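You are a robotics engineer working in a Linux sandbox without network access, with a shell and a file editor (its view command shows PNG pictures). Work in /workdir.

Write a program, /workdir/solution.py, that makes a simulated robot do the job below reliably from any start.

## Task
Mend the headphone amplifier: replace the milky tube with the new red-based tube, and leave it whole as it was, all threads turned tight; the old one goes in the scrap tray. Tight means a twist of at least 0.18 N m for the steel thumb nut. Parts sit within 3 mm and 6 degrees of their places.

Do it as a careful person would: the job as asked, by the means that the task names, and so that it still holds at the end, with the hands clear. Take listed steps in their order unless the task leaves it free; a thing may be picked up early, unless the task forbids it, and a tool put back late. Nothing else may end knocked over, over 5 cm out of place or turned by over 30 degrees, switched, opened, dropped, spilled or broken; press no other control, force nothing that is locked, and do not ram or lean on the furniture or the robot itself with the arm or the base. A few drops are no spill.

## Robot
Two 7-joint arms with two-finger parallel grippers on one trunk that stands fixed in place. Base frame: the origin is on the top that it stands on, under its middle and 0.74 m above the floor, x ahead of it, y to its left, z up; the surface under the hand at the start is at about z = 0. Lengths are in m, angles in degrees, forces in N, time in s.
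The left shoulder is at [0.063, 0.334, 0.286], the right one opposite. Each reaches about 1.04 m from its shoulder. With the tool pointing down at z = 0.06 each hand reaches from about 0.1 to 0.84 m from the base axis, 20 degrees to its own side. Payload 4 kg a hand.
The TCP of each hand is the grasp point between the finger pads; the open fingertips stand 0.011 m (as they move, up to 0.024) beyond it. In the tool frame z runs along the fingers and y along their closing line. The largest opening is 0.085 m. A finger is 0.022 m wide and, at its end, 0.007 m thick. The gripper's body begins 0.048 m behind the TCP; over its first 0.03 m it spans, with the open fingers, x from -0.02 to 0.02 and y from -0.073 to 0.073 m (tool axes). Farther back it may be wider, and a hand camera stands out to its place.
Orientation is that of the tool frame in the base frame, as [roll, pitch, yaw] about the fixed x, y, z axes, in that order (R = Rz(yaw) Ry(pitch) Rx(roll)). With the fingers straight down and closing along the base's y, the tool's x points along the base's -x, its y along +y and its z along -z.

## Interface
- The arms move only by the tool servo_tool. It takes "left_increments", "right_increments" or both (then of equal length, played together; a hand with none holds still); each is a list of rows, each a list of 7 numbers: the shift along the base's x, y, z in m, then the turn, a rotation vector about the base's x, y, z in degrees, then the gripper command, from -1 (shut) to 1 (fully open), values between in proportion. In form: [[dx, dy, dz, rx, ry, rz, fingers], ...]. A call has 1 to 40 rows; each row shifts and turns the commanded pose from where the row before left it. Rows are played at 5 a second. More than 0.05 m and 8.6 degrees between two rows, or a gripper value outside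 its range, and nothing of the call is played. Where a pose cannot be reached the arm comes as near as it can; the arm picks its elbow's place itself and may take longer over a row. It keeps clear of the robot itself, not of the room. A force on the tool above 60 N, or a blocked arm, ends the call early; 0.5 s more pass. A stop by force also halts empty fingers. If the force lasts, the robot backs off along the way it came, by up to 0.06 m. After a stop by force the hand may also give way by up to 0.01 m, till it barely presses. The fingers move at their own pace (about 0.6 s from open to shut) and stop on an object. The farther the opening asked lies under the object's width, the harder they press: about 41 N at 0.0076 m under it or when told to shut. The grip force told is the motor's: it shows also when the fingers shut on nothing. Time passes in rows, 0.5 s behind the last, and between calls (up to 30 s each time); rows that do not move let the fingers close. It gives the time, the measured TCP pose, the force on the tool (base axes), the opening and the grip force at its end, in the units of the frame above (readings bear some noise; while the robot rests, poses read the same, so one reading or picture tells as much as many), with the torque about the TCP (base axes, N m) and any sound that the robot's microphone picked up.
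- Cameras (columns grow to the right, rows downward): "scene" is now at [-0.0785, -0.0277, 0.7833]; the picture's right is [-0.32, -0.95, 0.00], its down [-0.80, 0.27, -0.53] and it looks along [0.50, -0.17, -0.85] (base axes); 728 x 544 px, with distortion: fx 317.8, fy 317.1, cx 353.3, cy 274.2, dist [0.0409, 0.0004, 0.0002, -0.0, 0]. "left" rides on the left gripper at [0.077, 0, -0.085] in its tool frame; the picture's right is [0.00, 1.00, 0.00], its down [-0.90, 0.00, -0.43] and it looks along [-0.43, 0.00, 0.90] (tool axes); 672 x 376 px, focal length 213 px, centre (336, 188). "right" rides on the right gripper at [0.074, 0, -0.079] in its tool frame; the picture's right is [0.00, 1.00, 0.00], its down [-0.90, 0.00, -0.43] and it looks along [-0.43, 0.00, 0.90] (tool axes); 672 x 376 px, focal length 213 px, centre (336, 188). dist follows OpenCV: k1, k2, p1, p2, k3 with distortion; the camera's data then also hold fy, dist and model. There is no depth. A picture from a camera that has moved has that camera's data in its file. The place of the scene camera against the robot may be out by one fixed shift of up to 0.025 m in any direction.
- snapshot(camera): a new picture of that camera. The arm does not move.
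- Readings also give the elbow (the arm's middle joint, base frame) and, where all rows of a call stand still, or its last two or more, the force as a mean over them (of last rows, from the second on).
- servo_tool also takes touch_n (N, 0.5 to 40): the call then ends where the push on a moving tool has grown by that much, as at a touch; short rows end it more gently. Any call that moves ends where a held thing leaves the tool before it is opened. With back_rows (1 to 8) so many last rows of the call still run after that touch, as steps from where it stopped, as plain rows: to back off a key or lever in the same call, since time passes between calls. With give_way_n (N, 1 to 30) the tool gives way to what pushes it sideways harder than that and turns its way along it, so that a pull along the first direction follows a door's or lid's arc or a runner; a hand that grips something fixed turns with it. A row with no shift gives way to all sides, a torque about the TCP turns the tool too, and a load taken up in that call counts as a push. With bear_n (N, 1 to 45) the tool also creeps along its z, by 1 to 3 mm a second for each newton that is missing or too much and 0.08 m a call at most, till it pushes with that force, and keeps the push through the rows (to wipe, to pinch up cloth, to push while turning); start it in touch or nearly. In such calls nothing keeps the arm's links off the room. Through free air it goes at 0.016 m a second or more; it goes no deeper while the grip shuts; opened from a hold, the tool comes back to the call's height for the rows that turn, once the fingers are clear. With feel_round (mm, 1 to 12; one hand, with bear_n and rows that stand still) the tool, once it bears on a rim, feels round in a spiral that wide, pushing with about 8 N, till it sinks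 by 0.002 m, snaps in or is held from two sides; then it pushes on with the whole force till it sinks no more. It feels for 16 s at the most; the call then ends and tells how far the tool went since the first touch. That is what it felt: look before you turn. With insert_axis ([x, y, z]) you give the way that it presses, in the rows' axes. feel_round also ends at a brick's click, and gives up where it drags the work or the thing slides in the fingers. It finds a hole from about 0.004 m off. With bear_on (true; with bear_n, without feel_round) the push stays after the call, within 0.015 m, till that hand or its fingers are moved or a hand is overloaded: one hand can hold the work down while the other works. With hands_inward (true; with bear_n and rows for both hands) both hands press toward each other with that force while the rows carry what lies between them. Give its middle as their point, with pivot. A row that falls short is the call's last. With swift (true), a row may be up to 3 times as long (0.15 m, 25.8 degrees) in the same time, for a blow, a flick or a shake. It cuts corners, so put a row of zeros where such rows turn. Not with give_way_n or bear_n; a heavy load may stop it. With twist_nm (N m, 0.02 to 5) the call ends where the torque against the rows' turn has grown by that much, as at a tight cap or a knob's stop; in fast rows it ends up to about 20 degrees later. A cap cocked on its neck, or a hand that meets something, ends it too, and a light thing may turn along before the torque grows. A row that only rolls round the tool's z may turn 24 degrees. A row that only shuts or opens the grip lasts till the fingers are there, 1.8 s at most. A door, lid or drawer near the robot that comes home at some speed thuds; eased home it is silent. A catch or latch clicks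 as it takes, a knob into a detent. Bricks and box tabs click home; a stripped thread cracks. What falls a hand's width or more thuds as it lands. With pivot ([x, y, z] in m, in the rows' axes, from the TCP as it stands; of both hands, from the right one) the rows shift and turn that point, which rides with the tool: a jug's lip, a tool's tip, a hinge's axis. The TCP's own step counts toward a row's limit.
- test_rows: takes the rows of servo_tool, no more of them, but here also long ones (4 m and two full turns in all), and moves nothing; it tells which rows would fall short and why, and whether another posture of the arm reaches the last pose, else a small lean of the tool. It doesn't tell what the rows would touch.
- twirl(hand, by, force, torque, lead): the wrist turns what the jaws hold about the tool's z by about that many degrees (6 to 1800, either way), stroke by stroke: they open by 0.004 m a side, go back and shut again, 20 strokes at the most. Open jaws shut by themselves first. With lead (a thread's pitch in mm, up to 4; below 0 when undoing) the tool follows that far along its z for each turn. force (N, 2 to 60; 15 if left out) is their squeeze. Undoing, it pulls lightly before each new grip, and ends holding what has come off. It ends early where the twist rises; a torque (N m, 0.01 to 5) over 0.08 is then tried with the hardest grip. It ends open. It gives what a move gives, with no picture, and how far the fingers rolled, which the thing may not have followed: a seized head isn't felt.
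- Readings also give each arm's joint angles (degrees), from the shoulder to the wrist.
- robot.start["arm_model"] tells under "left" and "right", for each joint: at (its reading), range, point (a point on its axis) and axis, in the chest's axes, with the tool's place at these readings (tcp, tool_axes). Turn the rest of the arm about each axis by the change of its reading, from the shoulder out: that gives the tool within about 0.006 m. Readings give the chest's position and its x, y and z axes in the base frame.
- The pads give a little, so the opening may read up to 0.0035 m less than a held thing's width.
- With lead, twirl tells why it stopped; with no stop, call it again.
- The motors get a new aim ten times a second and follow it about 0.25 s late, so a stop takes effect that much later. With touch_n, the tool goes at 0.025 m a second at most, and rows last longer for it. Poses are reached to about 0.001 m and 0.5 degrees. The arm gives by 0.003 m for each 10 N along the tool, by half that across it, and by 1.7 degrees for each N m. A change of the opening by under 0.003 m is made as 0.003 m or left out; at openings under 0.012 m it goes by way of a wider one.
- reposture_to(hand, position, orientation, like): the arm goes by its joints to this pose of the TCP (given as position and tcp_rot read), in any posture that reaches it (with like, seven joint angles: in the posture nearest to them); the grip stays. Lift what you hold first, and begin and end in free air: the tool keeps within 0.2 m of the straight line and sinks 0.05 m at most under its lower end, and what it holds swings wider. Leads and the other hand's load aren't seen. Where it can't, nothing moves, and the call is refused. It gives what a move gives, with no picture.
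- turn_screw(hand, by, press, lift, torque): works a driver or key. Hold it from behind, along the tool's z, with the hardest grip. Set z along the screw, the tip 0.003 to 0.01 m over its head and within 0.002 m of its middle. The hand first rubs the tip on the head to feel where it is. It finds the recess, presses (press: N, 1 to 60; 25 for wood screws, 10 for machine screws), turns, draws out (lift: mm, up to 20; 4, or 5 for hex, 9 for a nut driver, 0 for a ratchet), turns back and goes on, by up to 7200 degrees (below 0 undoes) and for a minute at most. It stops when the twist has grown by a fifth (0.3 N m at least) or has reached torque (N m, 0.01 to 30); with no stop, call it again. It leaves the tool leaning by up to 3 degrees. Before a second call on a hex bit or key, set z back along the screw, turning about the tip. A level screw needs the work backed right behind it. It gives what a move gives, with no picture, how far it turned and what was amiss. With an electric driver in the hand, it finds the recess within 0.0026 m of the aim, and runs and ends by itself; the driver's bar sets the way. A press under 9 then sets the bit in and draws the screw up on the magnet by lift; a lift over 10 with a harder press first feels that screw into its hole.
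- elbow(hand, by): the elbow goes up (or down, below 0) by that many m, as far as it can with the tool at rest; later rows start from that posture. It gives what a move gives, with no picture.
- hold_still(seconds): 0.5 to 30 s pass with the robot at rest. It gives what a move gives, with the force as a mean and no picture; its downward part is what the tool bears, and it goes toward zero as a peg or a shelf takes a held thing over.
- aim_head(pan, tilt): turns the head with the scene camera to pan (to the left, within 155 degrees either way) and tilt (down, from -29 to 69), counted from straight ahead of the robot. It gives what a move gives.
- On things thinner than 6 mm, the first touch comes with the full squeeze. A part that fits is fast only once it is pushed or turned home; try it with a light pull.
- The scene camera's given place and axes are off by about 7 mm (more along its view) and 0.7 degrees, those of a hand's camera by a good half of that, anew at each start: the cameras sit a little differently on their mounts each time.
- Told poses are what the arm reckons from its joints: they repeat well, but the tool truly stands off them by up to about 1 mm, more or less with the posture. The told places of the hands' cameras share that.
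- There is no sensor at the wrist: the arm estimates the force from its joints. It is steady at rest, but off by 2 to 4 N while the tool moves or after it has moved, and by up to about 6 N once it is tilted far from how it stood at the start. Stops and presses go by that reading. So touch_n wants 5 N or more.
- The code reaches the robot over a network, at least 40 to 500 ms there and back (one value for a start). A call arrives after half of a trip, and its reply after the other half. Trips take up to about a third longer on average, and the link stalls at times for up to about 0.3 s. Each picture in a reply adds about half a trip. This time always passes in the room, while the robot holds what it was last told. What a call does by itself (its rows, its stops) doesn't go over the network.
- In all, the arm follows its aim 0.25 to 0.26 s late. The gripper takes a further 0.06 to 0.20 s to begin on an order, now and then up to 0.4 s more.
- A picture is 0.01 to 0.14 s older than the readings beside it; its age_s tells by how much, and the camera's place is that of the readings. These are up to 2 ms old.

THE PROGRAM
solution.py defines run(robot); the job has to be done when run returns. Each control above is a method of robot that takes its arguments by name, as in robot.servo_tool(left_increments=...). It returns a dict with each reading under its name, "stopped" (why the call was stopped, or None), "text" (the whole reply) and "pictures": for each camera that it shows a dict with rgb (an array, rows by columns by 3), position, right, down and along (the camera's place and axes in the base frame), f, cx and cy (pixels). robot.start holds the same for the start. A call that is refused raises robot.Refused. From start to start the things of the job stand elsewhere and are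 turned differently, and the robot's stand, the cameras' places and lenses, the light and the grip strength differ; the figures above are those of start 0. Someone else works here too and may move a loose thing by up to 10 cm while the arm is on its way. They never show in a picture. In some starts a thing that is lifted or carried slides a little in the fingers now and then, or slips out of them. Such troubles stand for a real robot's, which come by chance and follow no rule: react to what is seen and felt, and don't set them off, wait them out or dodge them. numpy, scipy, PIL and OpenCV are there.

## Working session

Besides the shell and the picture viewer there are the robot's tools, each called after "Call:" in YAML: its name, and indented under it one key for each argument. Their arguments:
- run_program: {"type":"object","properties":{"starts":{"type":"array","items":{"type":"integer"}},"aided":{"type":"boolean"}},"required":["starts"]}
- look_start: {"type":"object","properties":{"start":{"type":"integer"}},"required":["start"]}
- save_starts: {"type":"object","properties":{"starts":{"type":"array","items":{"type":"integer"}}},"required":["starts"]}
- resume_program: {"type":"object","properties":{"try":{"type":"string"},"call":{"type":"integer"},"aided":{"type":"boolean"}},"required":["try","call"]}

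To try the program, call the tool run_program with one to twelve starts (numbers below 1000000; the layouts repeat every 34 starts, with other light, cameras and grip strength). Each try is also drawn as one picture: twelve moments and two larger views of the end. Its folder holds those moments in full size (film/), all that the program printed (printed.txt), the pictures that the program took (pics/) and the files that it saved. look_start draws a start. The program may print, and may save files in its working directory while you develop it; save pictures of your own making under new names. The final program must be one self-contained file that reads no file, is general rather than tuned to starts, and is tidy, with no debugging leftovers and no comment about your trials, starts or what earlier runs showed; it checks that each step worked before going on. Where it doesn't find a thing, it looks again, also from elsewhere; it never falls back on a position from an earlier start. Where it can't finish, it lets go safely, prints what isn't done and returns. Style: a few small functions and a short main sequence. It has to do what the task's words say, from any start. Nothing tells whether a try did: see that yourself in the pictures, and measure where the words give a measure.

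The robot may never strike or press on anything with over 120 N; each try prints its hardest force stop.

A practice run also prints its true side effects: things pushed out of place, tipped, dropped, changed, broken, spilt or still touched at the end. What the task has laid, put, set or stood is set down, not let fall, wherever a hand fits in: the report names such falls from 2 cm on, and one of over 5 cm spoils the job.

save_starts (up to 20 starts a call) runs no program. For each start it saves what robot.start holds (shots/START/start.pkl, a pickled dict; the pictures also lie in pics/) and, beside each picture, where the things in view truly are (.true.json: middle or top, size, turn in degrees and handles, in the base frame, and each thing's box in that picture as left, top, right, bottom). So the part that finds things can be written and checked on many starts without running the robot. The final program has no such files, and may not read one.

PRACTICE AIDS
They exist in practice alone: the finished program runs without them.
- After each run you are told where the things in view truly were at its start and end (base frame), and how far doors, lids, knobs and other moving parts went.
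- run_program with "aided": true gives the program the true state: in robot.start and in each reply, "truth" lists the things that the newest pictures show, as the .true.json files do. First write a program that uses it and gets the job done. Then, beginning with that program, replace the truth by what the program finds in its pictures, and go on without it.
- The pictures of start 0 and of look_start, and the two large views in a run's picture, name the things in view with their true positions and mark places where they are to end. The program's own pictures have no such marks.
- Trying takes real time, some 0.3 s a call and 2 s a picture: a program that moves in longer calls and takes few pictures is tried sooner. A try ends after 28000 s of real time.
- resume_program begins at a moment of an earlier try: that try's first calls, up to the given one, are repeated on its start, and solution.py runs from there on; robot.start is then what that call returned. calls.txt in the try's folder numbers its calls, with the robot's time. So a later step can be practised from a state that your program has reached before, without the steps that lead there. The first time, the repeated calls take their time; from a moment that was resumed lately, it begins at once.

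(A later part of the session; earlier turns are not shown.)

```bash
cd /workdir && cat src/d_arm.py src/e_bench.py
```

```text
# ---------------------------------------------------------------- arms

UPPER_ARM, FOREARM, HAND = 0.4208, 0.3144, 0.3095
WIDEST = 0.085


class Arm:
    """One arm: its last readings, its camera's correction, its load and the TCP's pose in the load's frame."""

    def __init__(self, robot, side):
        self.robot, self.side = robot, side
        self.sign = 1 if side == "left" else -1
        self.shoulder = np.array([0.06, 0.33 * self.sign, 0]) + robot.start["chest position"]
        self.rest = downward(0.12, 0.66 * self.sign, 0.36, 80 * self.sign)
        self.reply, self.opening, self.mount = robot.start, WIDEST, np.eye(4)
        self.load = self.hold = None

    def reading(self, name):
        return np.array(self.reply[f"{self.side}_{name}"], float)

    @property
    def tcp(self):
        return pose(*self.reading("position"), *self.reading("tcp_rot")[::-1])

    @property
    def carried(self):
        return self.tcp @ inv(self.hold)

    def height(self, goal):
        """How far the load is above the goal."""
        return self.carried[2, 3] - goal[2, 3]

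    def look(self):
        view = View(self.robot.snapshot(camera=self.side)["pictures"][self.side], self.mount)
        return view.without(*(placed(self.tcp, corners) for corners in fingers(self.reading("grip_width"))))

    def facing(self, point):
        """The hand's yaw over this point at which the wrist is in the middle of its range."""
        return heading(point - self.shoulder)

    def joints(self, tcp):
        """The joint angles for a pose with the elbow up; not a number where the arm is too long or short."""
        wrist = tcp[:3, 3] - HAND * tcp[:3, 2] - self.shoulder
        span = norm(wrist)
        if not 0.24 < span < 0.731:
            return np.full(7, np.nan)
        lift = np.arccos(wrist[2] / span) - np.arccos((UPPER_ARM**2 + span**2 - FOREARM**2) / (2 * UPPER_ARM * span))
        bend = np.arccos((span**2 - UPPER_ARM**2 - FOREARM**2) / (2 * UPPER_ARM * FOREARM))
        lift, bend, swing = np.degrees(lift), np.degrees(bend), heading(wrist)
        hand = inv(pose(yaw=swing, pitch=lift + bend)) @ tcp @ np.diag([-1, -1, 1, 1])
        twist, tilt, roll = Rotation.from_matrix(hand[:3, :3]).as_euler("ZYZ", degrees=True)
        return np.array([-self.sign * swing, lift, 0, bend, self.sign * twist, tilt, self.sign * roll])

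    def strain(self, *poses):
        """How near the poses bring the elbow or the wrist to the end of its range, which is at 1."""
        angles = np.array([self.joints(tcp)[3:] for tcp in poses])
        return np.nan_to_num(abs(angles - [75, 0, 60, 0]) / [70, 130, 57, 175], nan=2).max()

    def line(self, start, end, step=0.04):
        """Poses along a straight line, rolled the way round that the wrist's range allows."""
        axis = np.cross(start[:3, 2], end[:3, 2])
        lean = axis / max(norm(axis), 1e-9) * np.degrees(np.arctan2(norm(axis), start[:3, 2] @ end[:3, 2]))
        shift = end[:3, 3] - start[:3, 3]
        unrolled = moved(start, shift, lean)
        roll = heading(unrolled[:3, :3].T @ end[:3, 0])
        first, second = self.joints(start), self.joints(unrolled)
        if np.isfinite(first + second).all():
            wrist = self.sign * (first[6] + wrapped(second[6] - first[6])) + roll
            roll += wrapped(wrist) - wrist
        count = int(np.ceil(max(norm(shift) / step, np.hypot(norm(lean), roll) / 8, 1)))
        return [moved(start, shift * t, lean * t) @ pose(yaw=roll * t) for t in np.arange(1, count + 1) / count]

    def rows(self, poses):
        rows, aim = [], self.tcp
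        for target in poses:
            shift, turn = step_between(aim, target)
            rows.append([*shift.round(4), *turn.round(1)])
            aim = moved(aim, rows[-1][:3], rows[-1][3:])
        return rows

    def increments(self, rows):
        return {f"{self.side}_increments": [[*map(float, row), 2 * self.opening / WIDEST - 1] for row in rows]}

    def can_follow(self, corners):
        """Asks the robot whether straight lines through these poses are within reach and clear of itself."""
        poses = []
        for start, end in zip([self.tcp, *corners], corners):
            poses += self.line(start, end)[::-1][::6][::-1]
        return "every row is in reach" in self.robot.test_rows(**self.increments(self.rows(poses)))["text"]

    def play(self, rows, **options):
        """Plays the rows. Returns True if the touch or twist that was asked for ended them."""
        for first in range(0, len(rows), 40):
            self.reply = self.robot.servo_tool(**self.increments(rows[first:first + 40]), **options)
            stopped = self.reply["stopped"] or ""
            if self.load and ("left the tool" in stopped or self.reading("grip_width") < self.load.size[1] - 0.005):
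                part, self.load = self.load, None
                part.frame, part.seated, part.fallen = pose(*self.carried[:2, 3], 0, heading(self.carried[:3, 0])), False, True
                raise Trouble(f"the {part.name} slipped out of the fingers")
            if "asked" in stopped or "feel_round" in options:
                return True
            if stopped or "out of reach" in self.reply["text"]:
                raise Trouble(stopped or f"the {self.side} arm fell short")
        return False

    def move(self, target, step=0.04, **options):
        return self.play(self.rows(self.line(self.tcp, target, step)), **options)

    def settle(self, target):
        """Moves, and corrects what the arm's servo leaves over."""
        for _ in range(4):
            shift, turn = step_between(self.tcp, target)
            if norm(shift * [1, 1, 0.4]) < 0.0006 and norm(turn) < 0.8:
                break
            share = 0.7 if norm(shift) < 0.002 and norm(turn) < 2 else 1
            self.move(moved(self.tcp, shift * share, turn * share), 0.02)

    def grip(self, opening):
        """Sets the fingers' opening, and returns the width between them."""
        self.opening = opening
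        self.play([[0] * 6])
        return float(self.reading("grip_width"))

    def roll(self, by, rise=0.0, opening=None, **options):
        """Rolls the hand about the vertical, after setting the fingers' opening if one is given."""
        count, pause = int(abs(by) / 22.6) + 1, opening not in (None, self.opening)
        self.opening = opening if pause else self.opening
        return self.play([[0] * 6] * pause + [[0, 0, round(rise / count, 4), 0, 0, by / count]] * count, **options)

    def raise_elbow(self):
        if abs(self.reading("joint angles")[2]) > 30:
            self.reply = self.robot.elbow(hand=self.side, by=0.3)

    def reposture(self, target):
        angles = Rotation.from_matrix(target[:3, :3]).as_euler("xyz", degrees=True).tolist()
        self.reply = self.robot.reposture_to(hand=self.side, position=target[:3, 3].tolist(),
                                             orientation=angles, like=self.joints(target).tolist())


# ---------------------------------------------------------------- the bench

@dataclass(eq=False)
class Part:
    """A thing on the bench. Its frame lies in the middle of its foot."""

    name: str
    shapes: list
    size: tuple
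    grip: float = 0.0
    seat: np.ndarray = None
    entry: float = 0.0
    frame: np.ndarray = None
    seated: bool = False
    fallen: bool = False
    tumbled: tuple = ()
    walls: tuple = ()

    @property
    def round(self):
        return self.size[0] == self.size[1]

    @property
    def tilt(self):
        return 90 * round(np.arccos(np.clip(self.frame[2, 2], -1, 1)) / (np.pi / 2))

    @property
    def upright(self):
        return self.tilt == 0

    @property
    def open(self):
        return self.size[1] + 0.018

    @property
    def shut(self):
        return self.size[1] - 0.008

    @property
    def turns(self):
        """The turns about its own axis that leave it as it is."""
        return [pose(yaw=yaw) for yaw in (0, 180, 90, -90, 30, -30, 60, -60, 120, -120, 150, -150)[:12 if self.round else 2]]

    def box(self):
        return placed(self.frame, block(*self.size[:2], 0, self.size[2]))

    def balls(self, frame, widths=(0, 1)):
        """Points along the edges and the middle of the part's box, as balls without a radius."""
        length, width, height = self.size
        points = np.vstack([block(length * i, width * j, 0, height) for i in (0.2, 0.6, 1) for j in widths])
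        return np.c_[placed(frame, points), np.zeros(len(points))]


def boxes(frame, *entries):
    return [(frame @ pose(x, y), size) for x, y, *size in entries]


def gap(balls, solids):
    """The least distance between the balls and the boxes."""
    frames, sizes = inv([frame for frame, _ in solids]), np.array([size for _, size in solids])[..., None]
    local = frames[:, :3, :3] @ balls[:, :3].T + frames[:, :3, 3:]
    beyond = abs(local - sizes * [[0], [0], [0.5]]) - sizes / 2 - [[0.003], [0.003], [0]]
    return (norm(np.maximum(beyond, 0), axis=1) + np.minimum(beyond.max(1), 0) - balls[:, 3]).min()


class Bench:
    """Where everything is, as far as it has been seen, and the ways that keep clear of it."""

    def __init__(self, robot):
        self.robot = robot
        self.arms = [Arm(robot, side) for side in ("left", "right")]
        self.arm = self.busy = self.board = None
        self.body = boxes(pose(), (-0.04, 0, 0.14, 0.05, 0.12), (-0.08, 0, 0.12, 0.05, 0.8)) + [
            (pose(*arm.shoulder[:2], 0, yaw), (0.106, 0.04, 0.6)) for arm in self.arms for yaw in (0, 45, 90, 135)]
        self.amp = Part("amplifier", CHASSIS, (0.22, 0.148, 0.06))
        self.tray = Part("scrap tray", TRAY, (0.13, 0.10, 0.025), walls=(
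            (-0.063, 0, 0.004, 0.1, 0.025), (0.063, 0, 0.004, 0.1, 0.025), (0, -0.048, 0.13, 0.004, 0.025), (0, 0.048, 0.13, 0.004, 0.025)))
        self.nuts = [Part(f"{side} thumb nut", NUT, (0.026, 0.026, 0.015), 0.026, pose(x, 0, 0.151), seated=True, tumbled=TUMBLED_NUT)
                     for side, x in (("left", -POST), ("right", POST))]
        self.cage = Part("cage", CAGE, (0.178, 0.056, 0.092), 0.086, pose(z=0.059), 0.011, seated=True)
        self.bar = Part("retainer bar", BAR, (0.162, 0.018, 0.008), 0.025, pose(z=0.138), 0.021, seated=True)
        self.shield = Part("shield", SHIELD, (0.038, 0.038, 0.076), 0.073, pose(z=0.059), 0.028, seated=True, tumbled=TUMBLED_SHIELD)
        self.old = Part("milky tube", TUBE, (0.026, 0.026, 0.071), 0.062, pose(z=0.060), seated=True)
        self.new = Part("new tube", TUBE, (0.026, 0.026, 0.071), 0.062, pose(z=0.060), 0.008)
        self.parts = [self.tray, *self.nuts, self.cage, self.bar, self.shield, self.old, self.new]
        self.cage_spot, self.clutter = None, []

    @property
    def helper(self):
        return self.arms[self.arm is self.arms[0]]

    def lay_out(self, frame):
        """Puts the board round the amplifier, and the tray where to begin looking for it."""
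        self.board, self.tray.frame = frame, frame @ pose(-0.218, -0.008, BOARD_TOP)
        self.update(self.amp, frame)

    def update(self, part, frame):
        part.frame = frame
        for other in self.parts:
            if other.seated:
                other.frame = self.amp.frame @ other.seat

    def shapes(self, part):
        """What the part looks like; the amplifier with all that sits on it."""
        if part is not self.amp:
            return part.shapes
        return [(placed(other.seat, corners), tone) for other in self.parts if other.seated
                for corners, tone in other.shapes] + FITTINGS + CHASSIS

    def floor(self, points, part=None):
        """The height of the table, board, tray, chassis or transformers under the points, or of the part's seat."""
        levels = [(self.board, 0.077, (0.29, 0.135), BOARD_TOP), (self.tray.frame, 0, (0.06, 0.045), 0.014),
                  (self.amp.frame, 0.033, (0.11, 0.074), 0.06), (self.amp.frame, 0.078, (0.085, 0.024), 0.115)]
        if part is not None:
            levels.append((self.amp.frame, 0, (0.089, 0.028), part.seat[2, 3]))
        return np.max([top * (abs(placed(inv(frame), points)[..., :2] - [0, y]) < half).all(-1) for frame, y, half, top in levels], 0)

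    def things(self, *ignored):
        """Boxes round the parts, the output tubes, the posts, the grey ring, the chassis and the transformers."""
        solids = [solid for part in self.parts if part.frame is not None and part not in ignored
                  for solid in boxes(part.frame, *part.walls or [(0, 0, *part.size)])]
        solids += boxes(self.amp.frame, *[(x, 0, 0.03, 0.03, 0.131) for x in (-0.042, 0.042)],
                        *[(x, 0, 0.01, 0.01, 0.159) for x in (-POST, POST)])
        solids += boxes(self.amp.frame, (0, 0.033, *self.amp.size), (0, 0.078, 0.17, 0.047, 0.114))
        return solids + boxes(self.board, (*GREY_RING, 0.044, 0.044, 0.022))

    def solids(self, *ignored):
        """The things, the robot, the board and the space behind it where the leaflet leans."""
        leaflet = boxes(self.board @ pose(0.35, 0.215, roll=-25), (0, 0.15, 0.55, 0.3, 0.3))
        return self.things(*ignored) + self.body + boxes(self.board, (0, 0.077, 0.575, 0.265, BOARD_TOP)) + leaflet

    def room(self, arm, tcp, opening, solids):
        """How much room the hand has at this pose; less than none if the arm does not reach it."""
        balls = hand_balls(opening)
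        balls[:, :3] = placed(tcp, balls[:, :3])
        return min((balls[:, 2] - balls[:, 3]).min(), gap(balls, solids), 0.1 * (0.995 - arm.strain(tcp)))

    def fits(self, arm, tcp, opening, *ignored):
        return arm.strain(tcp) < 0.98 and self.room(arm, tcp, opening, self.solids(*ignored)) > 0.0015

    def route(self, arm, start, end, load=None, hold=None):
        """The corners of a free way up, across and down; None if there is none."""
        high, solids = max(0.22, 0.195 + load.grip if load else 0), self.solids(load)
        stops = [downward(*frame[:2, 3], high, arm.facing(frame[:3, 3])) for frame in (start, self.amp.frame, end)]
        hubs = [moved(tcp, stops[1][:3, 3] - tcp[:3, 3]) for tcp in (start, end)]
        for via, height in product(([], stops[1:2], hubs[:1], hubs[1:], hubs, stops[::2], stops), (high, 0.13)):
            up, over = (raised(tcp, max(height - tcp[2, 3], 0)) for tcp in (start, end))
            corners = [up, *via, over]
            poses = (tcp for a, b in zip(corners, corners[1:]) for tcp in arm.line(a, b)[::-1])
            if (start[2, 3] > height or arm.strain(up) < 0.98) and arm.strain(over, *via) < 0.98 and all(
                    self.room(arm, tcp, 0.044, solids) > 0.001 and (not load or gap(load.balls(tcp @ inv(hold)), solids) > 0.003)
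                    for tcp in poses):
                return [*corners, end]
        return None

    def travel(self, arm, end):
        corners = self.route(arm, arm.tcp, end, arm.load, arm.hold)
        if corners is None:
            raise Trouble(f"the {arm.side} hand has no free way")
        for corner in corners:
            shift, turn = step_between(arm.tcp, corner)
            if norm(shift) > 0.003 or norm(turn) > 1:
                arm.move(corner, 0.02 if arm.load else 0.04)
            if corner is corners[0]:
                arm.raise_elbow()

    def ready(self, arm):
        """A pose high over the table, between the arm's shoulder and the amplifier."""
        yaw = arm.facing(self.amp.frame[:3, 3])
        return pose(*arm.shoulder[:2], 0.34, yaw) @ downward(0.38)

    def use(self, arm):
        """Gives the table to this arm, or to none, and sends the others to their rest."""
        if self.busy not in (arm, None):
            self.travel(self.busy, self.ready(self.busy))
            self.busy.reposture(self.busy.rest)
        if arm not in (self.busy, None):
            arm.reposture(self.ready(arm))
        self.busy = arm

    def free_spots(self, part):
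        """Frames with room round the part, the handiest first.

        The flat bar is easiest to take from the transformers. The nuts are not carried over the gaps round these.
        """
        taken, spots = self.things(part) + self.clutter + [(self.tray.frame, self.tray.size)], []
        if self.cage_spot is not None and part in self.nuts:
            taken.append((self.cage_spot, self.cage.size))
        for x, y, yaw in product(np.arange(-0.26, 0.27, 0.015), np.arange(-0.02, 0.2, 0.015), [0] if part.round else [0, 90]):
            spot = self.board @ pose(x, y, BOARD_TOP, yaw)
            away = norm((spot[:3, 3] - self.arm.shoulder)[:2])
            if 0.25 < away < 0.66 and (abs(part.balls(inv(self.board) @ spot)[:, :2] - [0, 0.077]) < [0.28, 0.125]).all():
                room = gap(part.balls(spot), taken)
                crosses = part in self.nuts and (abs(np.linspace(part.seat[:2, 3], (x, y)) - [0, 0.08]) < [0.1, 0.05]).all(1).any()
                if room > 0.008:
                    spots.append((spot, abs(away - 0.37) + 12 * max(0.035 - room, 0) + 0.3 * crosses))
        shelf = self.amp.frame @ pose(0, 0.078, 0.115)
        return [shelf] * bool(part is self.bar and gap(part.balls(shelf), taken) > 0) + [spot for spot, _ in sorted(spots, key=last)]
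```

```bash
cd /workdir && cat src/f_finding.py src/h_main.py
```

```text
# ---------------------------------------------------------------- finding things

SEEN = 0.25


def masked(bench, view, part, frame):
    """The view without what stands higher than the part would at this frame."""
    if part is bench.amp:
        return view.without(*(other.box() for other in bench.parts[1:] if other.frame is not None and not other.seated))
    top = part.balls(frame)[:, 2].max()
    return view.without(*(placed(other, block(*size[:2], max(top - other[2, 3], 0), size[2]))
                          for other, size in bench.things(part) if other[2, 3] + size[2] > top + 0.004))


def standing(bench, view, part, radius, tilt=0, shapes=None):
    """The frame with this tilt, near the part's last one, that fits the picture best, and how well it does."""
    shapes, lies, middle = shapes or bench.shapes(part), tilt == 90, pose(z=part.size[2] / 2)
    slack = (0, 0.004, 0.004, 6, 0, 0) if lies else (0.004, 0.004, 0, 0, 0, 0 if part.round else 3)

    def floor(frame):
        return part.frame[2, 3] if part.seat is None else bench.floor((frame @ middle)[:3, 3], part)

    def grounded(frame, level):
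        yaw = heading(frame[:3, 2] if lies else frame[:3, 0] * np.sign(frame[2, 2]))
        return pose(*(frame @ middle)[:2, 3], level + part.size[0 if lies else 2] / 2, yaw, tilt) @ inv(middle)

    def fitted(frame):
        frame = grounded(frame, floor(frame))
        return fit([masked(bench, view, part, frame)], shapes, frame, slack)[::2]

    found = [fitted(part.frame)]
    turns = np.arange(0, 360, 10) if lies else (0,) if part.round else np.arange(-42, 43, 3) if part.seat is None else np.arange(-90, 90, 3)
    levels = {part.frame[2, 3]} if part.seat is None else {BOARD_TOP, 0.06, 0.115, round(part.seat[2, 3], 2)}
    for level in levels if radius and found[0][1] < 0.55 else []:
        start = grounded(part.frame, level)
        found += [fitted(frame) for frame in search(masked(bench, view, part, start), shapes, start, radius, turns)
                  if abs(floor(frame) - level) < 0.015
                  and (part is bench.amp or gap(part.balls(raised(frame, 0.002), [1]), bench.things(part)) > -0.008)]
    return max(found, key=lambda item: item[1] + 0.08 * (item is found[0]))


def resting(bench, base, yaw):
    """The frame of a tube that lies with its base's middle over this point, perhaps across the board's edge."""
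    along = np.arange(-0.017, 0.05, 0.002)
    radii = np.select([along < -0.0095, along < 0.0095], [0.009, 0.014], 0.013)
    least = bench.floor(placed(pose(*base, yaw), along[:, None] * [1, 0, 0])) + radii
    slope = min(np.arange(-0.3, 0.3, 0.02), key=lambda slope: (least - slope * (along - 0.016)).max())
    return pose(*base[:2], (least - slope * along).max(), yaw, 90 - np.degrees(slope)) @ pose(z=-0.0185)


def refit_tube(bench, view, tube, frame):
    """The frame near this one, standing or lying like it, that fits the picture best, and how well it does."""
    if frame[2, 2] > 0.8:
        frame = pose(*frame[:2, 3], bench.floor(frame[:3, 3]))
        return fit([masked(bench, view, tube, frame)], TUBE, frame, (0.004, 0.004, 0, 0, 0, 0))[::2]
    frame = resting(bench, placed(frame, np.array([0, 0, 0.0185])), heading(frame[:3, 2]))
    return fit([masked(bench, view, tube, frame)], LYING_TUBE, frame, (0, 0.004, 0.004, 6, 0, 0))[::2]


def tubes(bench, view, tube, centre, radius):
    """The frames of the red-based tubes in the picture, each with how well it fits."""
    for x, y, length, width in ((0, -0.056, 0.58, 0.005), (0, 0.21, 0.58, 0.005), (-0.288, 0.077, 0.005, 0.27), (0.288, 0.077, 0.005, 0.27)):
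        view.busy |= view.hull(placed(bench.board, block(length, width, 0, BOARD_TOP, x=x, y=y)))
    for patch in red_patches(view, centre, radius, 0.019):
        ray = patch + (view.eye - patch) * np.arange(0.12, -0.01, -0.001)[:, None] / (view.eye[2] - patch[2])
        patch = ray[np.argmax(ray[:, 2] < bench.floor(ray) + 0.0155)]
        matches = {yaw: tube_match(view, patch, yaw, 90) for yaw in range(0, 360, 5)}
        yaw = max(matches, key=lambda yaw: matches[yaw][1] + 0.25 * matches[yaw][2])
        lying, support = refit_tube(bench, view, tube, resting(bench, matches[yaw][0], yaw))
        yield max((lying, min(support, matches[yaw][2])), refit_tube(bench, view, tube, pose(*tube_match(view, patch, 0, 0)[0])), key=last)


def locate(bench, arm, part, radius=0.13):
    """Looks for the part round its last place, not minding its twin or the grey ring. Returns whether it was seen.

    The frame of a round part is set square to the board, so that the fingers fit between it and a wall.
    """
    part = bench.amp if part.seated else part
    view = arm.look().without(placed(bench.board, ring(0.022, BOARD_TOP, 0.022) + [*GREY_RING, 0]),
                              *(twin.box() for twin in bench.parts if twin.shapes is part.shapes and twin is not part))
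    if part.shapes is TUBE:
        found = [refit_tube(bench, view, part, part.frame), *tubes(bench, view, part, part.frame[:3, 3], radius)]
    else:
        found = [standing(bench, view, part, radius, *way) for way in ((), *part.tumbled * part.fallen)]
    frame, support = max(found, key=last)
    if part.round and frame[2, 2] > 0.8:
        frame[:3, :3] = max(bench.board @ part.turns, key=lambda square: square[:3, 0] @ frame[:3, 0])[:3, :3]
    if support > SEEN:
        bench.update(part, frame)
    return support > SEEN


def visit(bench, arm, tcp):
    """Brings the hand to this pose if it can go there with room to spare. Tells whether it is there."""
    with suppress(Trouble, bench.robot.Refused):
        corners = bench.route(arm, arm.tcp if arm is bench.busy else bench.ready(arm), tcp)
        if corners and bench.room(arm, tcp, WIDEST, bench.body) > 0.008:
            bench.use(arm)
            if arm.can_follow(corners):
                bench.travel(arm, tcp)
                return True
    return False


def lookouts(bench, arm, point):
    """Brings the hand to one pose after the other from which its camera sees the point."""
    poses = (downward(*point[:2], 0.22, arm.facing(point) + yaw) @ pose(x=-back)
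             for back, yaw in product((-0.04, 0.03, 0.1, 0.15), (0, 90, -90, 130, -130)))
    return (tcp for tcp in poses if visit(bench, arm, tcp))


def find(bench, part):
    """Looks for the part from one side after the other."""
    for arm in sorted(bench.arms, key=lambda arm: arm is not bench.arm):
        for count, _ in enumerate(islice(lookouts(bench, arm, part.frame[:3, 3]), 4)):
            if locate(bench, arm, part, 0.13 + 0.05 * count):
                return
    raise Trouble(f"the {part.name} was not found")


def scene_views(robot):
    for pan in (0, 35, -35):
        robot.aim_head(pan=pan, tilt=69)
        yield View(robot.snapshot(camera="scene")["pictures"]["scene"])


def close_views(bench, arm):
    """Pictures of the amplifier from above and from three sides. The first one improves its frame."""
    views = []
    for x, y, z, yaw in ((0, 0.02, 0.3, 0), (-0.04, 0, 0.23, -100), (0.08, 0.06, 0.23, 100), (0.06, 0, 0.23, 0)):
        point = placed(bench.board, np.array([x, y, z]))
        if visit(bench, arm, downward(*point, arm.facing(point) + yaw)):
            views.append(arm.look())
            if len(views) == 1:
                bench.lay_out(search(views[0], WHOLE, bench.board, 0.06, np.arange(-4, 5), 0.002, 1)[0])
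    return views


def calibration(views, frame, shift):
    """The amplifier's frame and the camera's mount that fit the pictures, starting from this shift of the camera, and how well."""
    for view in views:
        view.mount = pose(*shift)
    frame = moved(frame, views[0].told[:3, :2] @ shift * [1, 1, 0])
    frame, mount, support = fit(views, WHOLE, frame, (0.01, 0.01, 0, 0, 0, 3), (0.004, 0.004, 0.008, 0.7, 0.7, 0.7), FAR)
    return frame, pose(*shift) @ mount, support


def survey(bench):
    """Finds the amplifier, first with the head and then with the better arm, whose camera it calibrates. Returns the pictures."""
    for arm in bench.arms:
        arm.reposture(arm.rest)
    views = [arm.look() for arm in bench.arms]
    for scene in scene_views(bench.robot):
        rough = search(scene, NUTS_ON + CHASSIS + MAT, pose(0.35), 0.5, np.arange(0, 360, 3), 0.005, 3)
        rough, _, support = max((fit([scene], WHOLE, frame, (0.02, 0.02, 0.02, 0, 0, 3), reaches=FAR) for frame in rough), key=last)
        if support < 0.5:
            continue
        bench.lay_out(raised(rough, -rough[2, 3]))
        bench.arm = min(bench.arms, key=lambda arm: abs(norm(rough[:2, 3] - arm.shoulder[:2]) - 0.44))
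        close = close_views(bench, bench.arm)
        fits = [calibration(close, bench.board, shift) for shift in product((0, -0.009, 0.009), repeat=2) if len(close) > 1]
        frame, mount, support = max(fits, key=last, default=(None, None, 0))
        if support > 0.62:
            for camera in (bench.arm, *close):
                camera.mount = mount
            scene.told = frame @ inv(rough) @ scene.told
            bench.lay_out(frame)
            return close + [scene] + views
        bench.use(None)
    raise Trouble("the amplifier was not found")


def more_views(bench):
    """Further pictures of the table, from the head and from both hands."""
    bench.use(None)
    yield from scene_views(bench.robot)
    for arm, x, y in product(bench.arms, (-0.35, 0, 0.35), (-0.12, 0.15)):
        for _ in islice(lookouts(bench, arm, placed(bench.board, np.array([x, y, 0]))), 1):
            yield arm.look()


def find_new_tube(bench, views):
    """Goes through the pictures for red patches, and looks at each from close by."""
    tried = []
    for view in chain(views, more_views(bench)):
        view = view.without(bench.tray.box(), *(placed(frame, block(*size[:2], 0, size[2])) for frame, size in bench.things(bench.new)))
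        for frame, support in sorted(tubes(bench, view, bench.new, bench.board[:3, 3], 0.6), key=last, reverse=True):
            if support > 0.12 and all(norm(frame[:3, 3] - point) > 0.05 for point in tried):
                tried.append(frame[:3, 3])
                bench.new.frame = frame
                with suppress(Trouble):
                    return find(bench, bench.new)
                bench.new.frame = None
    raise Trouble("the new tube was not found")


# ---------------------------------------------------------------- the job

def in_words(function):
    return function.__name__.replace("_", " ")


def bring(bench, part, goals):
    """Takes the part and brings it to one of the goals, or to a better place to start from."""
    plans = ((arm, aim, plan(bench, arm, part, aim, *how)) for arm, aim, *how in choices(bench, part, goals))
    arm, aim, found = next(filter(last, plans), (None, None, None))
    if found is None:
        raise Trouble(f"there is no way to move the {part.name}")
    goal, hold = found
    take(bench, arm, part, hold)
    if aim is in_its_seat:
        check_hold(arm, arm.look(), arm.hold, 0)
    elif part.seated and part in bench.nuts:
        unscrew(bench, arm, part)
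        arm.hold = hold
    part.seated = False
    arm.move(raised(arm.tcp, 0.025), 0.004)
    if aim is not in_its_seat:
        set_down(bench, arm, goal)
    else:
        (start_thread if part in bench.nuts else put_in)(bench, arm, goal)


def unload(bench):
    """Leaves what the hand holds in its seat, or else sets it down on the mat or right below."""
    arm = bench.busy
    if arm is None or arm.load is None:
        return
    if arm.load.seated:
        return let_go(bench, arm, arm.load.frame)
    found = plan(bench, arm, arm.load, on_the_mat)
    if found:
        return set_down(bench, arm, found[0])
    arm.move(raised(arm.tcp, -arm.carried[2, 3]), 0.005, touch_n=8)
    let_go(bench, arm, arm.carried)


def arrived(bench, part, goals):
    """Looks for the part, and tells whether it is at one of the goals."""
    for thing in [bench.tray] * (goals is in_the_tray) + [part]:
        if not (locate(bench, bench.busy, thing) and thing.upright):
            find(bench, thing)
    if goals is in_its_seat or part.seated:
        return part.seated and goals is in_its_seat
    points = part.balls(part.frame)[:, :3]
    if goals is in_the_tray:
        return (abs(placed(inv(bench.tray.frame), points.mean(0))[:2]) < [0.052, 0.038]).all()
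    return part.upright and not (abs(placed(inv(bench.amp.frame), points)[:, :2]) < [0.11, 0.045]).all(1).any()


def transfer(bench, part, goals):
    """Brings the part to one of the goals, and starts over after a mishap."""
    for attempt in range(12):
        try:
            unload(bench)
            if attempt and arrived(bench, part, goals):
                return
            bring(bench, part, goals)
        except (Trouble, bench.robot.Refused) as trouble:
            print("Trying again:", trouble)
    raise Trouble(f"the {part.name} could not be put {in_words(goals)}")


def stand_the_new_tube_up(bench):
    find_new_tube(bench, survey(bench))
    transfer(bench, bench.new, on_the_mat)


def open_the_amplifier(bench):
    bench.cage_spot, _ = plan(bench, bench.arm, bench.cage, on_the_mat) or (None, None)
    for part in (*bench.nuts, bench.cage, bench.bar, bench.shield):
        transfer(bench, part, on_the_mat)


def scrap_the_milky_tube(bench):
    find(bench, bench.tray)
    transfer(bench, bench.old, in_the_tray)


def put_the_new_tube_in(bench):
    transfer(bench, bench.new, in_its_seat)


def close_the_amplifier(bench):
    for part in (bench.shield, bench.bar, bench.cage):
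        transfer(bench, part, in_its_seat)


def screw_both_nuts_tight(bench):
    loose = []
    for nut in bench.nuts:
        transfer(bench, nut, in_its_seat)
        if not tighten(bench, nut):
            loose.append(f"the {nut.name} does not get tight")
    if loose:
        raise Trouble(" and ".join(loose))


def run(robot):
    bench = Bench(robot)
    to_do = [stand_the_new_tube_up, open_the_amplifier, scrap_the_milky_tube,
             put_the_new_tube_in, close_the_amplifier, screw_both_nuts_tight]
    try:
        while to_do:
            to_do[0](bench)
            del to_do[0]
        print("Done: the new tube is in, both thumb nuts are tight and the milky tube lies in the scrap tray.")
    except (Trouble, robot.Refused) as trouble:
        print(f"Stopped: {trouble}. Not done: {', '.join(map(in_words, to_do))}.")
    with suppress(Trouble, robot.Refused):
        unload(bench)
    with suppress(Trouble, robot.Refused):
        bench.use(None)
```

```bash
cd /workdir && cat src/g_handling.py
```

```text
# ---------------------------------------------------------------- where things go

def on_the_mat(bench, part):
    """Upright frames on free spots from which the working arm can take the part again."""
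    for spot in bench.free_spots(part):
        frames = [spot @ turn for turn in part.turns]
        if any(bench.arm.strain(tcp, hover(tcp)) < 0.9 and bench.fits(bench.arm, tcp, part.open + 0.004, part)
               for tcp in frames @ downward(z=part.grip)):
            yield frames


def in_its_seat(bench, part):
    return [bench.amp.frame @ part.seat], [bench.amp.frame @ part.seat @ turn for turn in part.turns]


def in_the_tray(bench, part):
    """Frames in which the tube leans far over, with its pins on the tray's floor."""
    for tilt, yaw in product((90, 75, 60, 52, 45, 35), (0, 30, -30, 60, -60, 90)):
        yield [bench.tray.frame @ pose(z=0.018, yaw=yaw + half) @ pose(x=-0.022, pitch=tilt) @ pose(z=-0.009) @ turn
               for half in (0, 180) for turn in part.turns[:4]]


def laid_on_the_mat(bench, part):
    """Lying frames from which the working arm can stand the part up with ease."""
    hold, foot = crosswise(waists(part)[0], 0, 50, 0, 0, 0.02), pose(z=-part.size[2] / 2)
    for spot in bench.free_spots(Part("room", [], (0.08, 0.08, 0.03))):
        frames = [pose(*spot[:2, 3], BOARD_TOP + part.size[0] / 2 + 0.001, yaw, 90) @ foot for yaw in range(0, 360, 15)]
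        yield [frame @ turn for frame in frames if bench.arm.strain(frame @ hold, hover(frame @ hold)) < 0.75
               and bench.fits(bench.arm, frame @ hold, part.open + 0.01, part) for turn in part.turns[:12 if part.tilt == 180 else 1]]


def waists(part):
    """How far from its foot a round part is taken in order to tip it up, and where else if there is no room."""
    return list(dict.fromkeys(max(share * part.size[2], 0.014) for share in (0.65, 0.28)))


def hover(tcp):
    return raised(tcp, np.clip(0.22 - tcp[2, 3], 0.04, 0.09))


def crosswise(along, spin, lean, skew, yaw, back=0.0175):
    """A hold across a round part: so far from its foot, spun about its axis, leaning to its tip and turned about the vertical."""
    return pose(z=along, roll=skew) @ pose(yaw=spin, pitch=-lean) @ downward(z=back, yaw=yaw)


def first_that_fit(bench, arm, part, families):
    for family in families:
        yield from islice((hold for hold in family
                           if all(bench.fits(arm, part.frame @ hold, opening, part) for opening in (part.open, part.size[1]))), 1)


def plain_holds(bench, arm, part):
    """Poses of the TCP, in the part's frame, from which the arm can set it down upright, or lying if it is upside down."""
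    if part.upright:
        return first_that_fit(bench, arm, part, ([turn @ downward(z=part.grip + more) for more in (0, 0.001)] for turn in part.turns))
    if part.tilt == 90:
        ways = product(waists(part), (0, 10, -10, 20, -20), (50, 58, 42), (0, 180))
    else:
        ways = product([part.size[2] - waists(part)[0]], range(0, 360, 30), (130,), (0, 180))
    return first_that_fit(bench, arm, part, ([crosswise(along, spin, lean, 0, yaw, back) for back in np.arange(0.014, 0.0201, 0.001)]
                                             for along, spin, lean, yaw in ways))


def cramped_holds(bench, arm, part):
    """Holds on a standing part that are higher up, off its middle or leaning."""
    shifts = dict.fromkeys(np.array([0, 1, -1, 2, -2]) * (part.size[0] - part.size[1]) / 5)
    heights = np.arange(part.grip - 0.022, part.size[2] - min(0.012, part.size[2] / 2 - 0.001), 0.002)
    return first_that_fit(bench, arm, part, ([turn @ pose(x, 0, z, pitch=lean) @ downward(z=0.022) for z in heights]
                                             for lean, x, turn in product((0, -15, 15, -30, -45), shifts, part.turns)))


def roomy_holds(bench, arm, part):
    """Holds on a lying part that leave the hand room, as square and as near its middle as can be.

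    Taken askew, it turns into line between the fingers.
    """
    def room(hold):
        return min(bench.room(arm, part.frame @ hold, part.open, solids), 0.1 * (0.98 - arm.strain(hover(part.frame @ hold))), 0.004)

    def cost(values, yaw):
        return abs(values[0] - 0.56 * part.size[2]) / 10 + abs(values[3]) / 8000 - 2 * room(crosswise(*values, yaw))

    solids = bench.solids(part)
    for along, lean, yaw in product(np.multiply([(0.48, 0.75), (0.28, 0.48)], part.size[2]), ((40, 100), (100, 140)), (0, 180)):
        best = differential_evolution(cost, [along, (-32, 32), lean, (-20, 20)], (yaw,), maxiter=30, popsize=10, polish=False)
        if room(hold := crosswise(*best.x, yaw)) > 0.001:
            yield hold


def plan(bench, arm, part, goals, most=0.98, holds=plain_holds):
    """A goal to which the arm can bring the part with at most this strain, and the hold for that; None if there is none.

    The goals come in groups, the best group first. Within a group, little strain and level fingers count.
    """
    start = arm.tcp if arm is bench.busy else bench.ready(arm)
    if arm.load:
        ways = [(arm.hold, [start])]
    else:
        arm.opening = part.open
        ways = ((hold, bench.route(arm, start, part.frame @ hold)) for hold in holds(bench, arm, part)
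                if arm.strain(part.frame @ hold, hover(part.frame @ hold)) < most)
    ways, refused = list(islice(filter(last, ways), 12)), 0
    for group in goals(bench, part) if ways else []:
        options = [(max(arm.strain(goal @ hold, hover(goal @ hold), there[-1]), 0.4),
                    abs(there[-1][2, 1]) + abs((goal @ hold)[2, 1]), goal, hold, there)
                   for goal in group for hold, there in ways if there and bench.fits(arm, goal @ hold, part.open, part)]
        for strain, _, goal, hold, there in sorted(options, key=lambda option: option[0] + option[1]):
            back = (there and strain < most and refused < 30 and bench.route(arm, hover(goal @ hold), bench.ready(arm))
                    and bench.route(arm, there[-1], goal @ hold, part, hold))
            if back:
                bench.use(arm)
                if arm.can_follow(there + back):
                    return goal, hold
                refused += 1
                if not arm.can_follow(there):
                    there.clear()
    return None


def choices(bench, part, goals):
    """Arms, goals, strains and holds to try, the best first. A part that lies, or is hard to get at, goes by way of the mat."""
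    arms = bench.arm, bench.helper
    if part.upright:
        ways = (goals, plain_holds), (on_the_mat, plain_holds), (on_the_mat, cramped_holds)
        return [(arm, aim, most, holds) for (aim, holds), arm, most in product(ways, arms, (0.85, 0.97))
                if arm is bench.arm or aim is not in_its_seat]
    ways = (on_the_mat, 0.85, plain_holds), (laid_on_the_mat, 0.97, roomy_holds), (on_the_mat, 0.97, plain_holds)
    if part.tilt == 180:
        ways = (laid_on_the_mat, 0.85, plain_holds), (laid_on_the_mat, 0.97, plain_holds)
    return [(arm, *way) for way, arm in product(ways, arms)]


# ---------------------------------------------------------------- taking and setting down

PECKS = [pose(x / 1000, y / 1000) for x, y in ((0, 0), (0, 0), (1.5, 0), (-1.5, 0), (0, 1.5), (0, -1.5), (3, 0), (-3, 0),
                                              (1.5, 1.5), (-1.5, 1.5), (-1.5, -1.5), (1.5, -1.5), (0, 3), (0, -3))]


def take(bench, arm, part, hold):
    """Comes down on the part with open fingers, looking on the way, and grips it.

    The camera sees a lying part too slantwise to do more than confirm its place.
    """
    arm.opening, planned = part.open, part.frame
    bench.travel(arm, hover(part.frame @ hold))
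    for _ in range(1 + part.upright):
        seen = locate(bench, arm, part)
        shift, turn = step_between(planned, part.frame)
        if not seen or norm(shift) > (0.008 if part.upright else 0.018) or norm(turn) > 15:
            raise Trouble(f"the {part.name} is not where it was")
        if not part.upright:
            part.frame = planned
        arm.settle(raised(part.frame @ hold, 0.04))
    if arm.move(part.frame @ hold, 0.005, touch_n=8):
        raise Trouble(f"the fingers met something on their way to the {part.name}")
    arm.settle(part.frame @ hold)
    if not -0.0045 < arm.grip(part.shut) - part.size[1] < (0.0045 if part.upright else 0.011):
        arm.grip(part.open)
        raise Trouble(f"the fingers missed the {part.name}")
    arm.load, arm.hold = part, inv(part.frame) @ arm.tcp


def let_go(bench, arm, frame):
    """Leaves the load at this frame and lifts the hand clear of it."""
    part, arm.load = arm.load, None
    bench.update(part, frame)
    arm.grip(part.open)
    arm.move(hover(arm.tcp), 0.02)


def check_hold(arm, view, hold, sag=0.002, in_front=()):
    """Corrects the hold by what the picture shows of the load, which may have slid down in the fingers."""
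    def fitted(view, slide):
        return fit([view], part.shapes, raised(arm.tcp @ inv(hold), -slide), (0.002, 0.002, sag, 0, 0, 0 if part.round else 1))

    part = arm.load
    slides = np.arange(0, min(part.size[2], 0.027), 0.005) if sag else [0]
    slide = max(slides, key=lambda slide: fitted(view, slide)[2] - 0.12 * (slide > 0))
    frame, _, support = fitted(view.without(*in_front), slide)
    if support > SEEN + 0.12 * (slide > 0):
        arm.hold = inv(frame) @ arm.tcp
    part.frame = arm.carried


def set_down(bench, arm, goal):
    """Lowers the load until it touches, and lets go if that is at the right height."""
    part, hold = arm.load, arm.hold
    bench.travel(arm, hover(goal @ hold))
    for allowed in (0.006, 0.012):
        touched = arm.move(raised(goal @ hold, -0.012), 0.004, touch_n=6)
        if arm.height(goal) > allowed:
            check_hold(arm, arm.look(), hold)
        if touched and arm.height(goal) < allowed:
            return let_go(bench, arm, raised(arm.carried, -arm.height(goal)))
    bench.clutter.append((goal, part.size))
    raise Trouble(f"the {part.name} does not come to rest where it should")


def line_up(bench, arm, seat, height, hold, radius=0):
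    """Looks at the load and at the amplifier, and brings the load to this height over a frame in the amplifier's."""
    view = arm.look()
    check_hold(arm, view, hold, in_front=[placed(bench.amp.frame, tube) for tube in OUTPUT_TUBES if arm.carried[2, 3] < 0.125])
    frame, support = standing(bench, view, bench.amp, radius)
    if support > SEEN:
        bench.update(bench.amp, frame)
    arm.settle(raised(bench.amp.frame @ seat @ arm.hold, height))


def put_in(bench, arm, goal):
    """Lowers the load into its seat, and where it catches tries again a little to the side.

    The tube has to snap in. The other parts are held firmly enough to feel round for the way in.
    """
    part, seat, hold = arm.load, inv(bench.amp.frame) @ goal, arm.hold
    snaps = part is bench.new
    bench.travel(arm, raised(goal @ hold, 0.195 - goal[2, 3]))
    line_up(bench, arm, seat, 0.175 - goal[2, 3], hold, 0.13)
    if arm.move(raised(bench.amp.frame @ seat @ arm.hold, part.entry + 0.008), 0.004, touch_n=6):
        arm.move(raised(arm.tcp, 0.008))
    for peck in PECKS if snaps else PECKS[:6]:
        line_up(bench, arm, seat @ peck, arm.height(goal), hold)
        arm.move(raised(bench.amp.frame @ seat @ peck @ arm.hold, -0.015), 0.003, touch_n=22 if snaps else 7)
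        if not snaps and 0.0045 < arm.height(goal) < part.entry + 0.004:
            arm.play([[0] * 6] * 2, bear_n=9, feel_round=3)
        if "snap" in arm.reply["text"] if snaps else arm.height(goal) < 0.0045:
            part.seated = True
            return let_go(bench, arm, goal)
        arm.move(raised(arm.tcp, max(0.01, part.entry + 0.008 - arm.height(goal))), 0.004)
    raise Trouble(f"the {part.name} does not go into its place")


# ---------------------------------------------------------------- the thumb nuts

PITCH, THREAD, TIGHT = 0.001, 0.0062, 0.18


def over_post(bench, arm, nut, height, yaw):
    point = raised(bench.amp.frame @ nut.seat, nut.grip + height)[:3, 3]
    return downward(*point, arm.facing(point) + yaw)


def stroke(bench, arm, nut, height, start, end, **options):
    """Grips the nut anew and turns it; start and end are the hand's yaws from the middle of its range."""
    target, arm.load = over_post(bench, arm, nut, height, start), None
    arm.roll(start - wrapped(heading(arm.tcp[:3, 0]) - arm.facing(target[:3, 3])), opening=nut.open)
    arm.settle(target)
    arm.load, arm.hold = nut, downward(z=nut.grip)
    return arm.roll(end - start, (end - start) / 360 * PITCH, nut.shut, **options)


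def comes_free(arm):
    """Pulls lightly and tells whether the hand could follow."""
    before = arm.tcp
    arm.move(raised(before, 0.0045 + max(arm.reading("ft_force")[2], 0) / 2000))
    return arm.tcp[2, 3] - before[2, 3] > 0.0025


def unscrew(bench, arm, nut):
    for count in range(24):
        stroke(bench, arm, nut, min(count * PITCH / 2, THREAD), -90, 90)
        if count >= 10 and comes_free(arm):
            return
    raise Trouble(f"the {nut.name} does not come off")


def start_thread(bench, arm, goal):
    """Sets the nut on its post and turns it, until a light pull shows that it has caught."""
    nut, hold = arm.load, arm.hold
    start = over_post(bench, arm, nut, 0.028, 115)
    seat = inv(bench.amp.frame) @ start @ inv(hold)
    seat[:3, 3] = nut.seat[:3, 3]
    bench.travel(arm, start)
    for peck in PECKS:
        line_up(bench, arm, seat @ peck, 0.016, hold, 0.13)
        arm.move(raised(arm.tcp, -0.02), 0.002, touch_n=6)
        arm.roll(-230, -0.001)
        if not comes_free(arm):
            nut.seated = True
            return let_go(bench, arm, goal)
        arm.move(raised(arm.tcp, 0.008))
        arm.roll(230)
    raise Trouble(f"the {nut.name} does not catch its thread")


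def twists(arm):
    """Turns on in small steps with the hardest grip, and returns the torques met on the way, the highest last."""
    torques = []
    for _ in range(8):
        arm.roll(-6, opening=0.0)
        torques.append(arm.reading("ft_torque")[2])
    return sorted(torques)


def tighten(bench, nut):
    """Runs the nut down until, twice in a row, it takes clearly more twist than asked. Tells whether it came to that."""
    arm, free, firm = bench.arm, [], 0
    for count in range(1, 20):
        stiff = stroke(bench, arm, nut, max(THREAD - count * PITCH / 2, 0), 100, -80, twist_nm=0.25)
        if count <= 2:
            free += twists(arm)
        elif stiff or count > 10:
            firm = firm + 1 if np.mean(twists(arm)[-2:]) - np.mean(free) > TIGHT + 0.03 else 0
        if firm == 2:
            break
    let_go(bench, arm, nut.frame)
    return firm == 2
```

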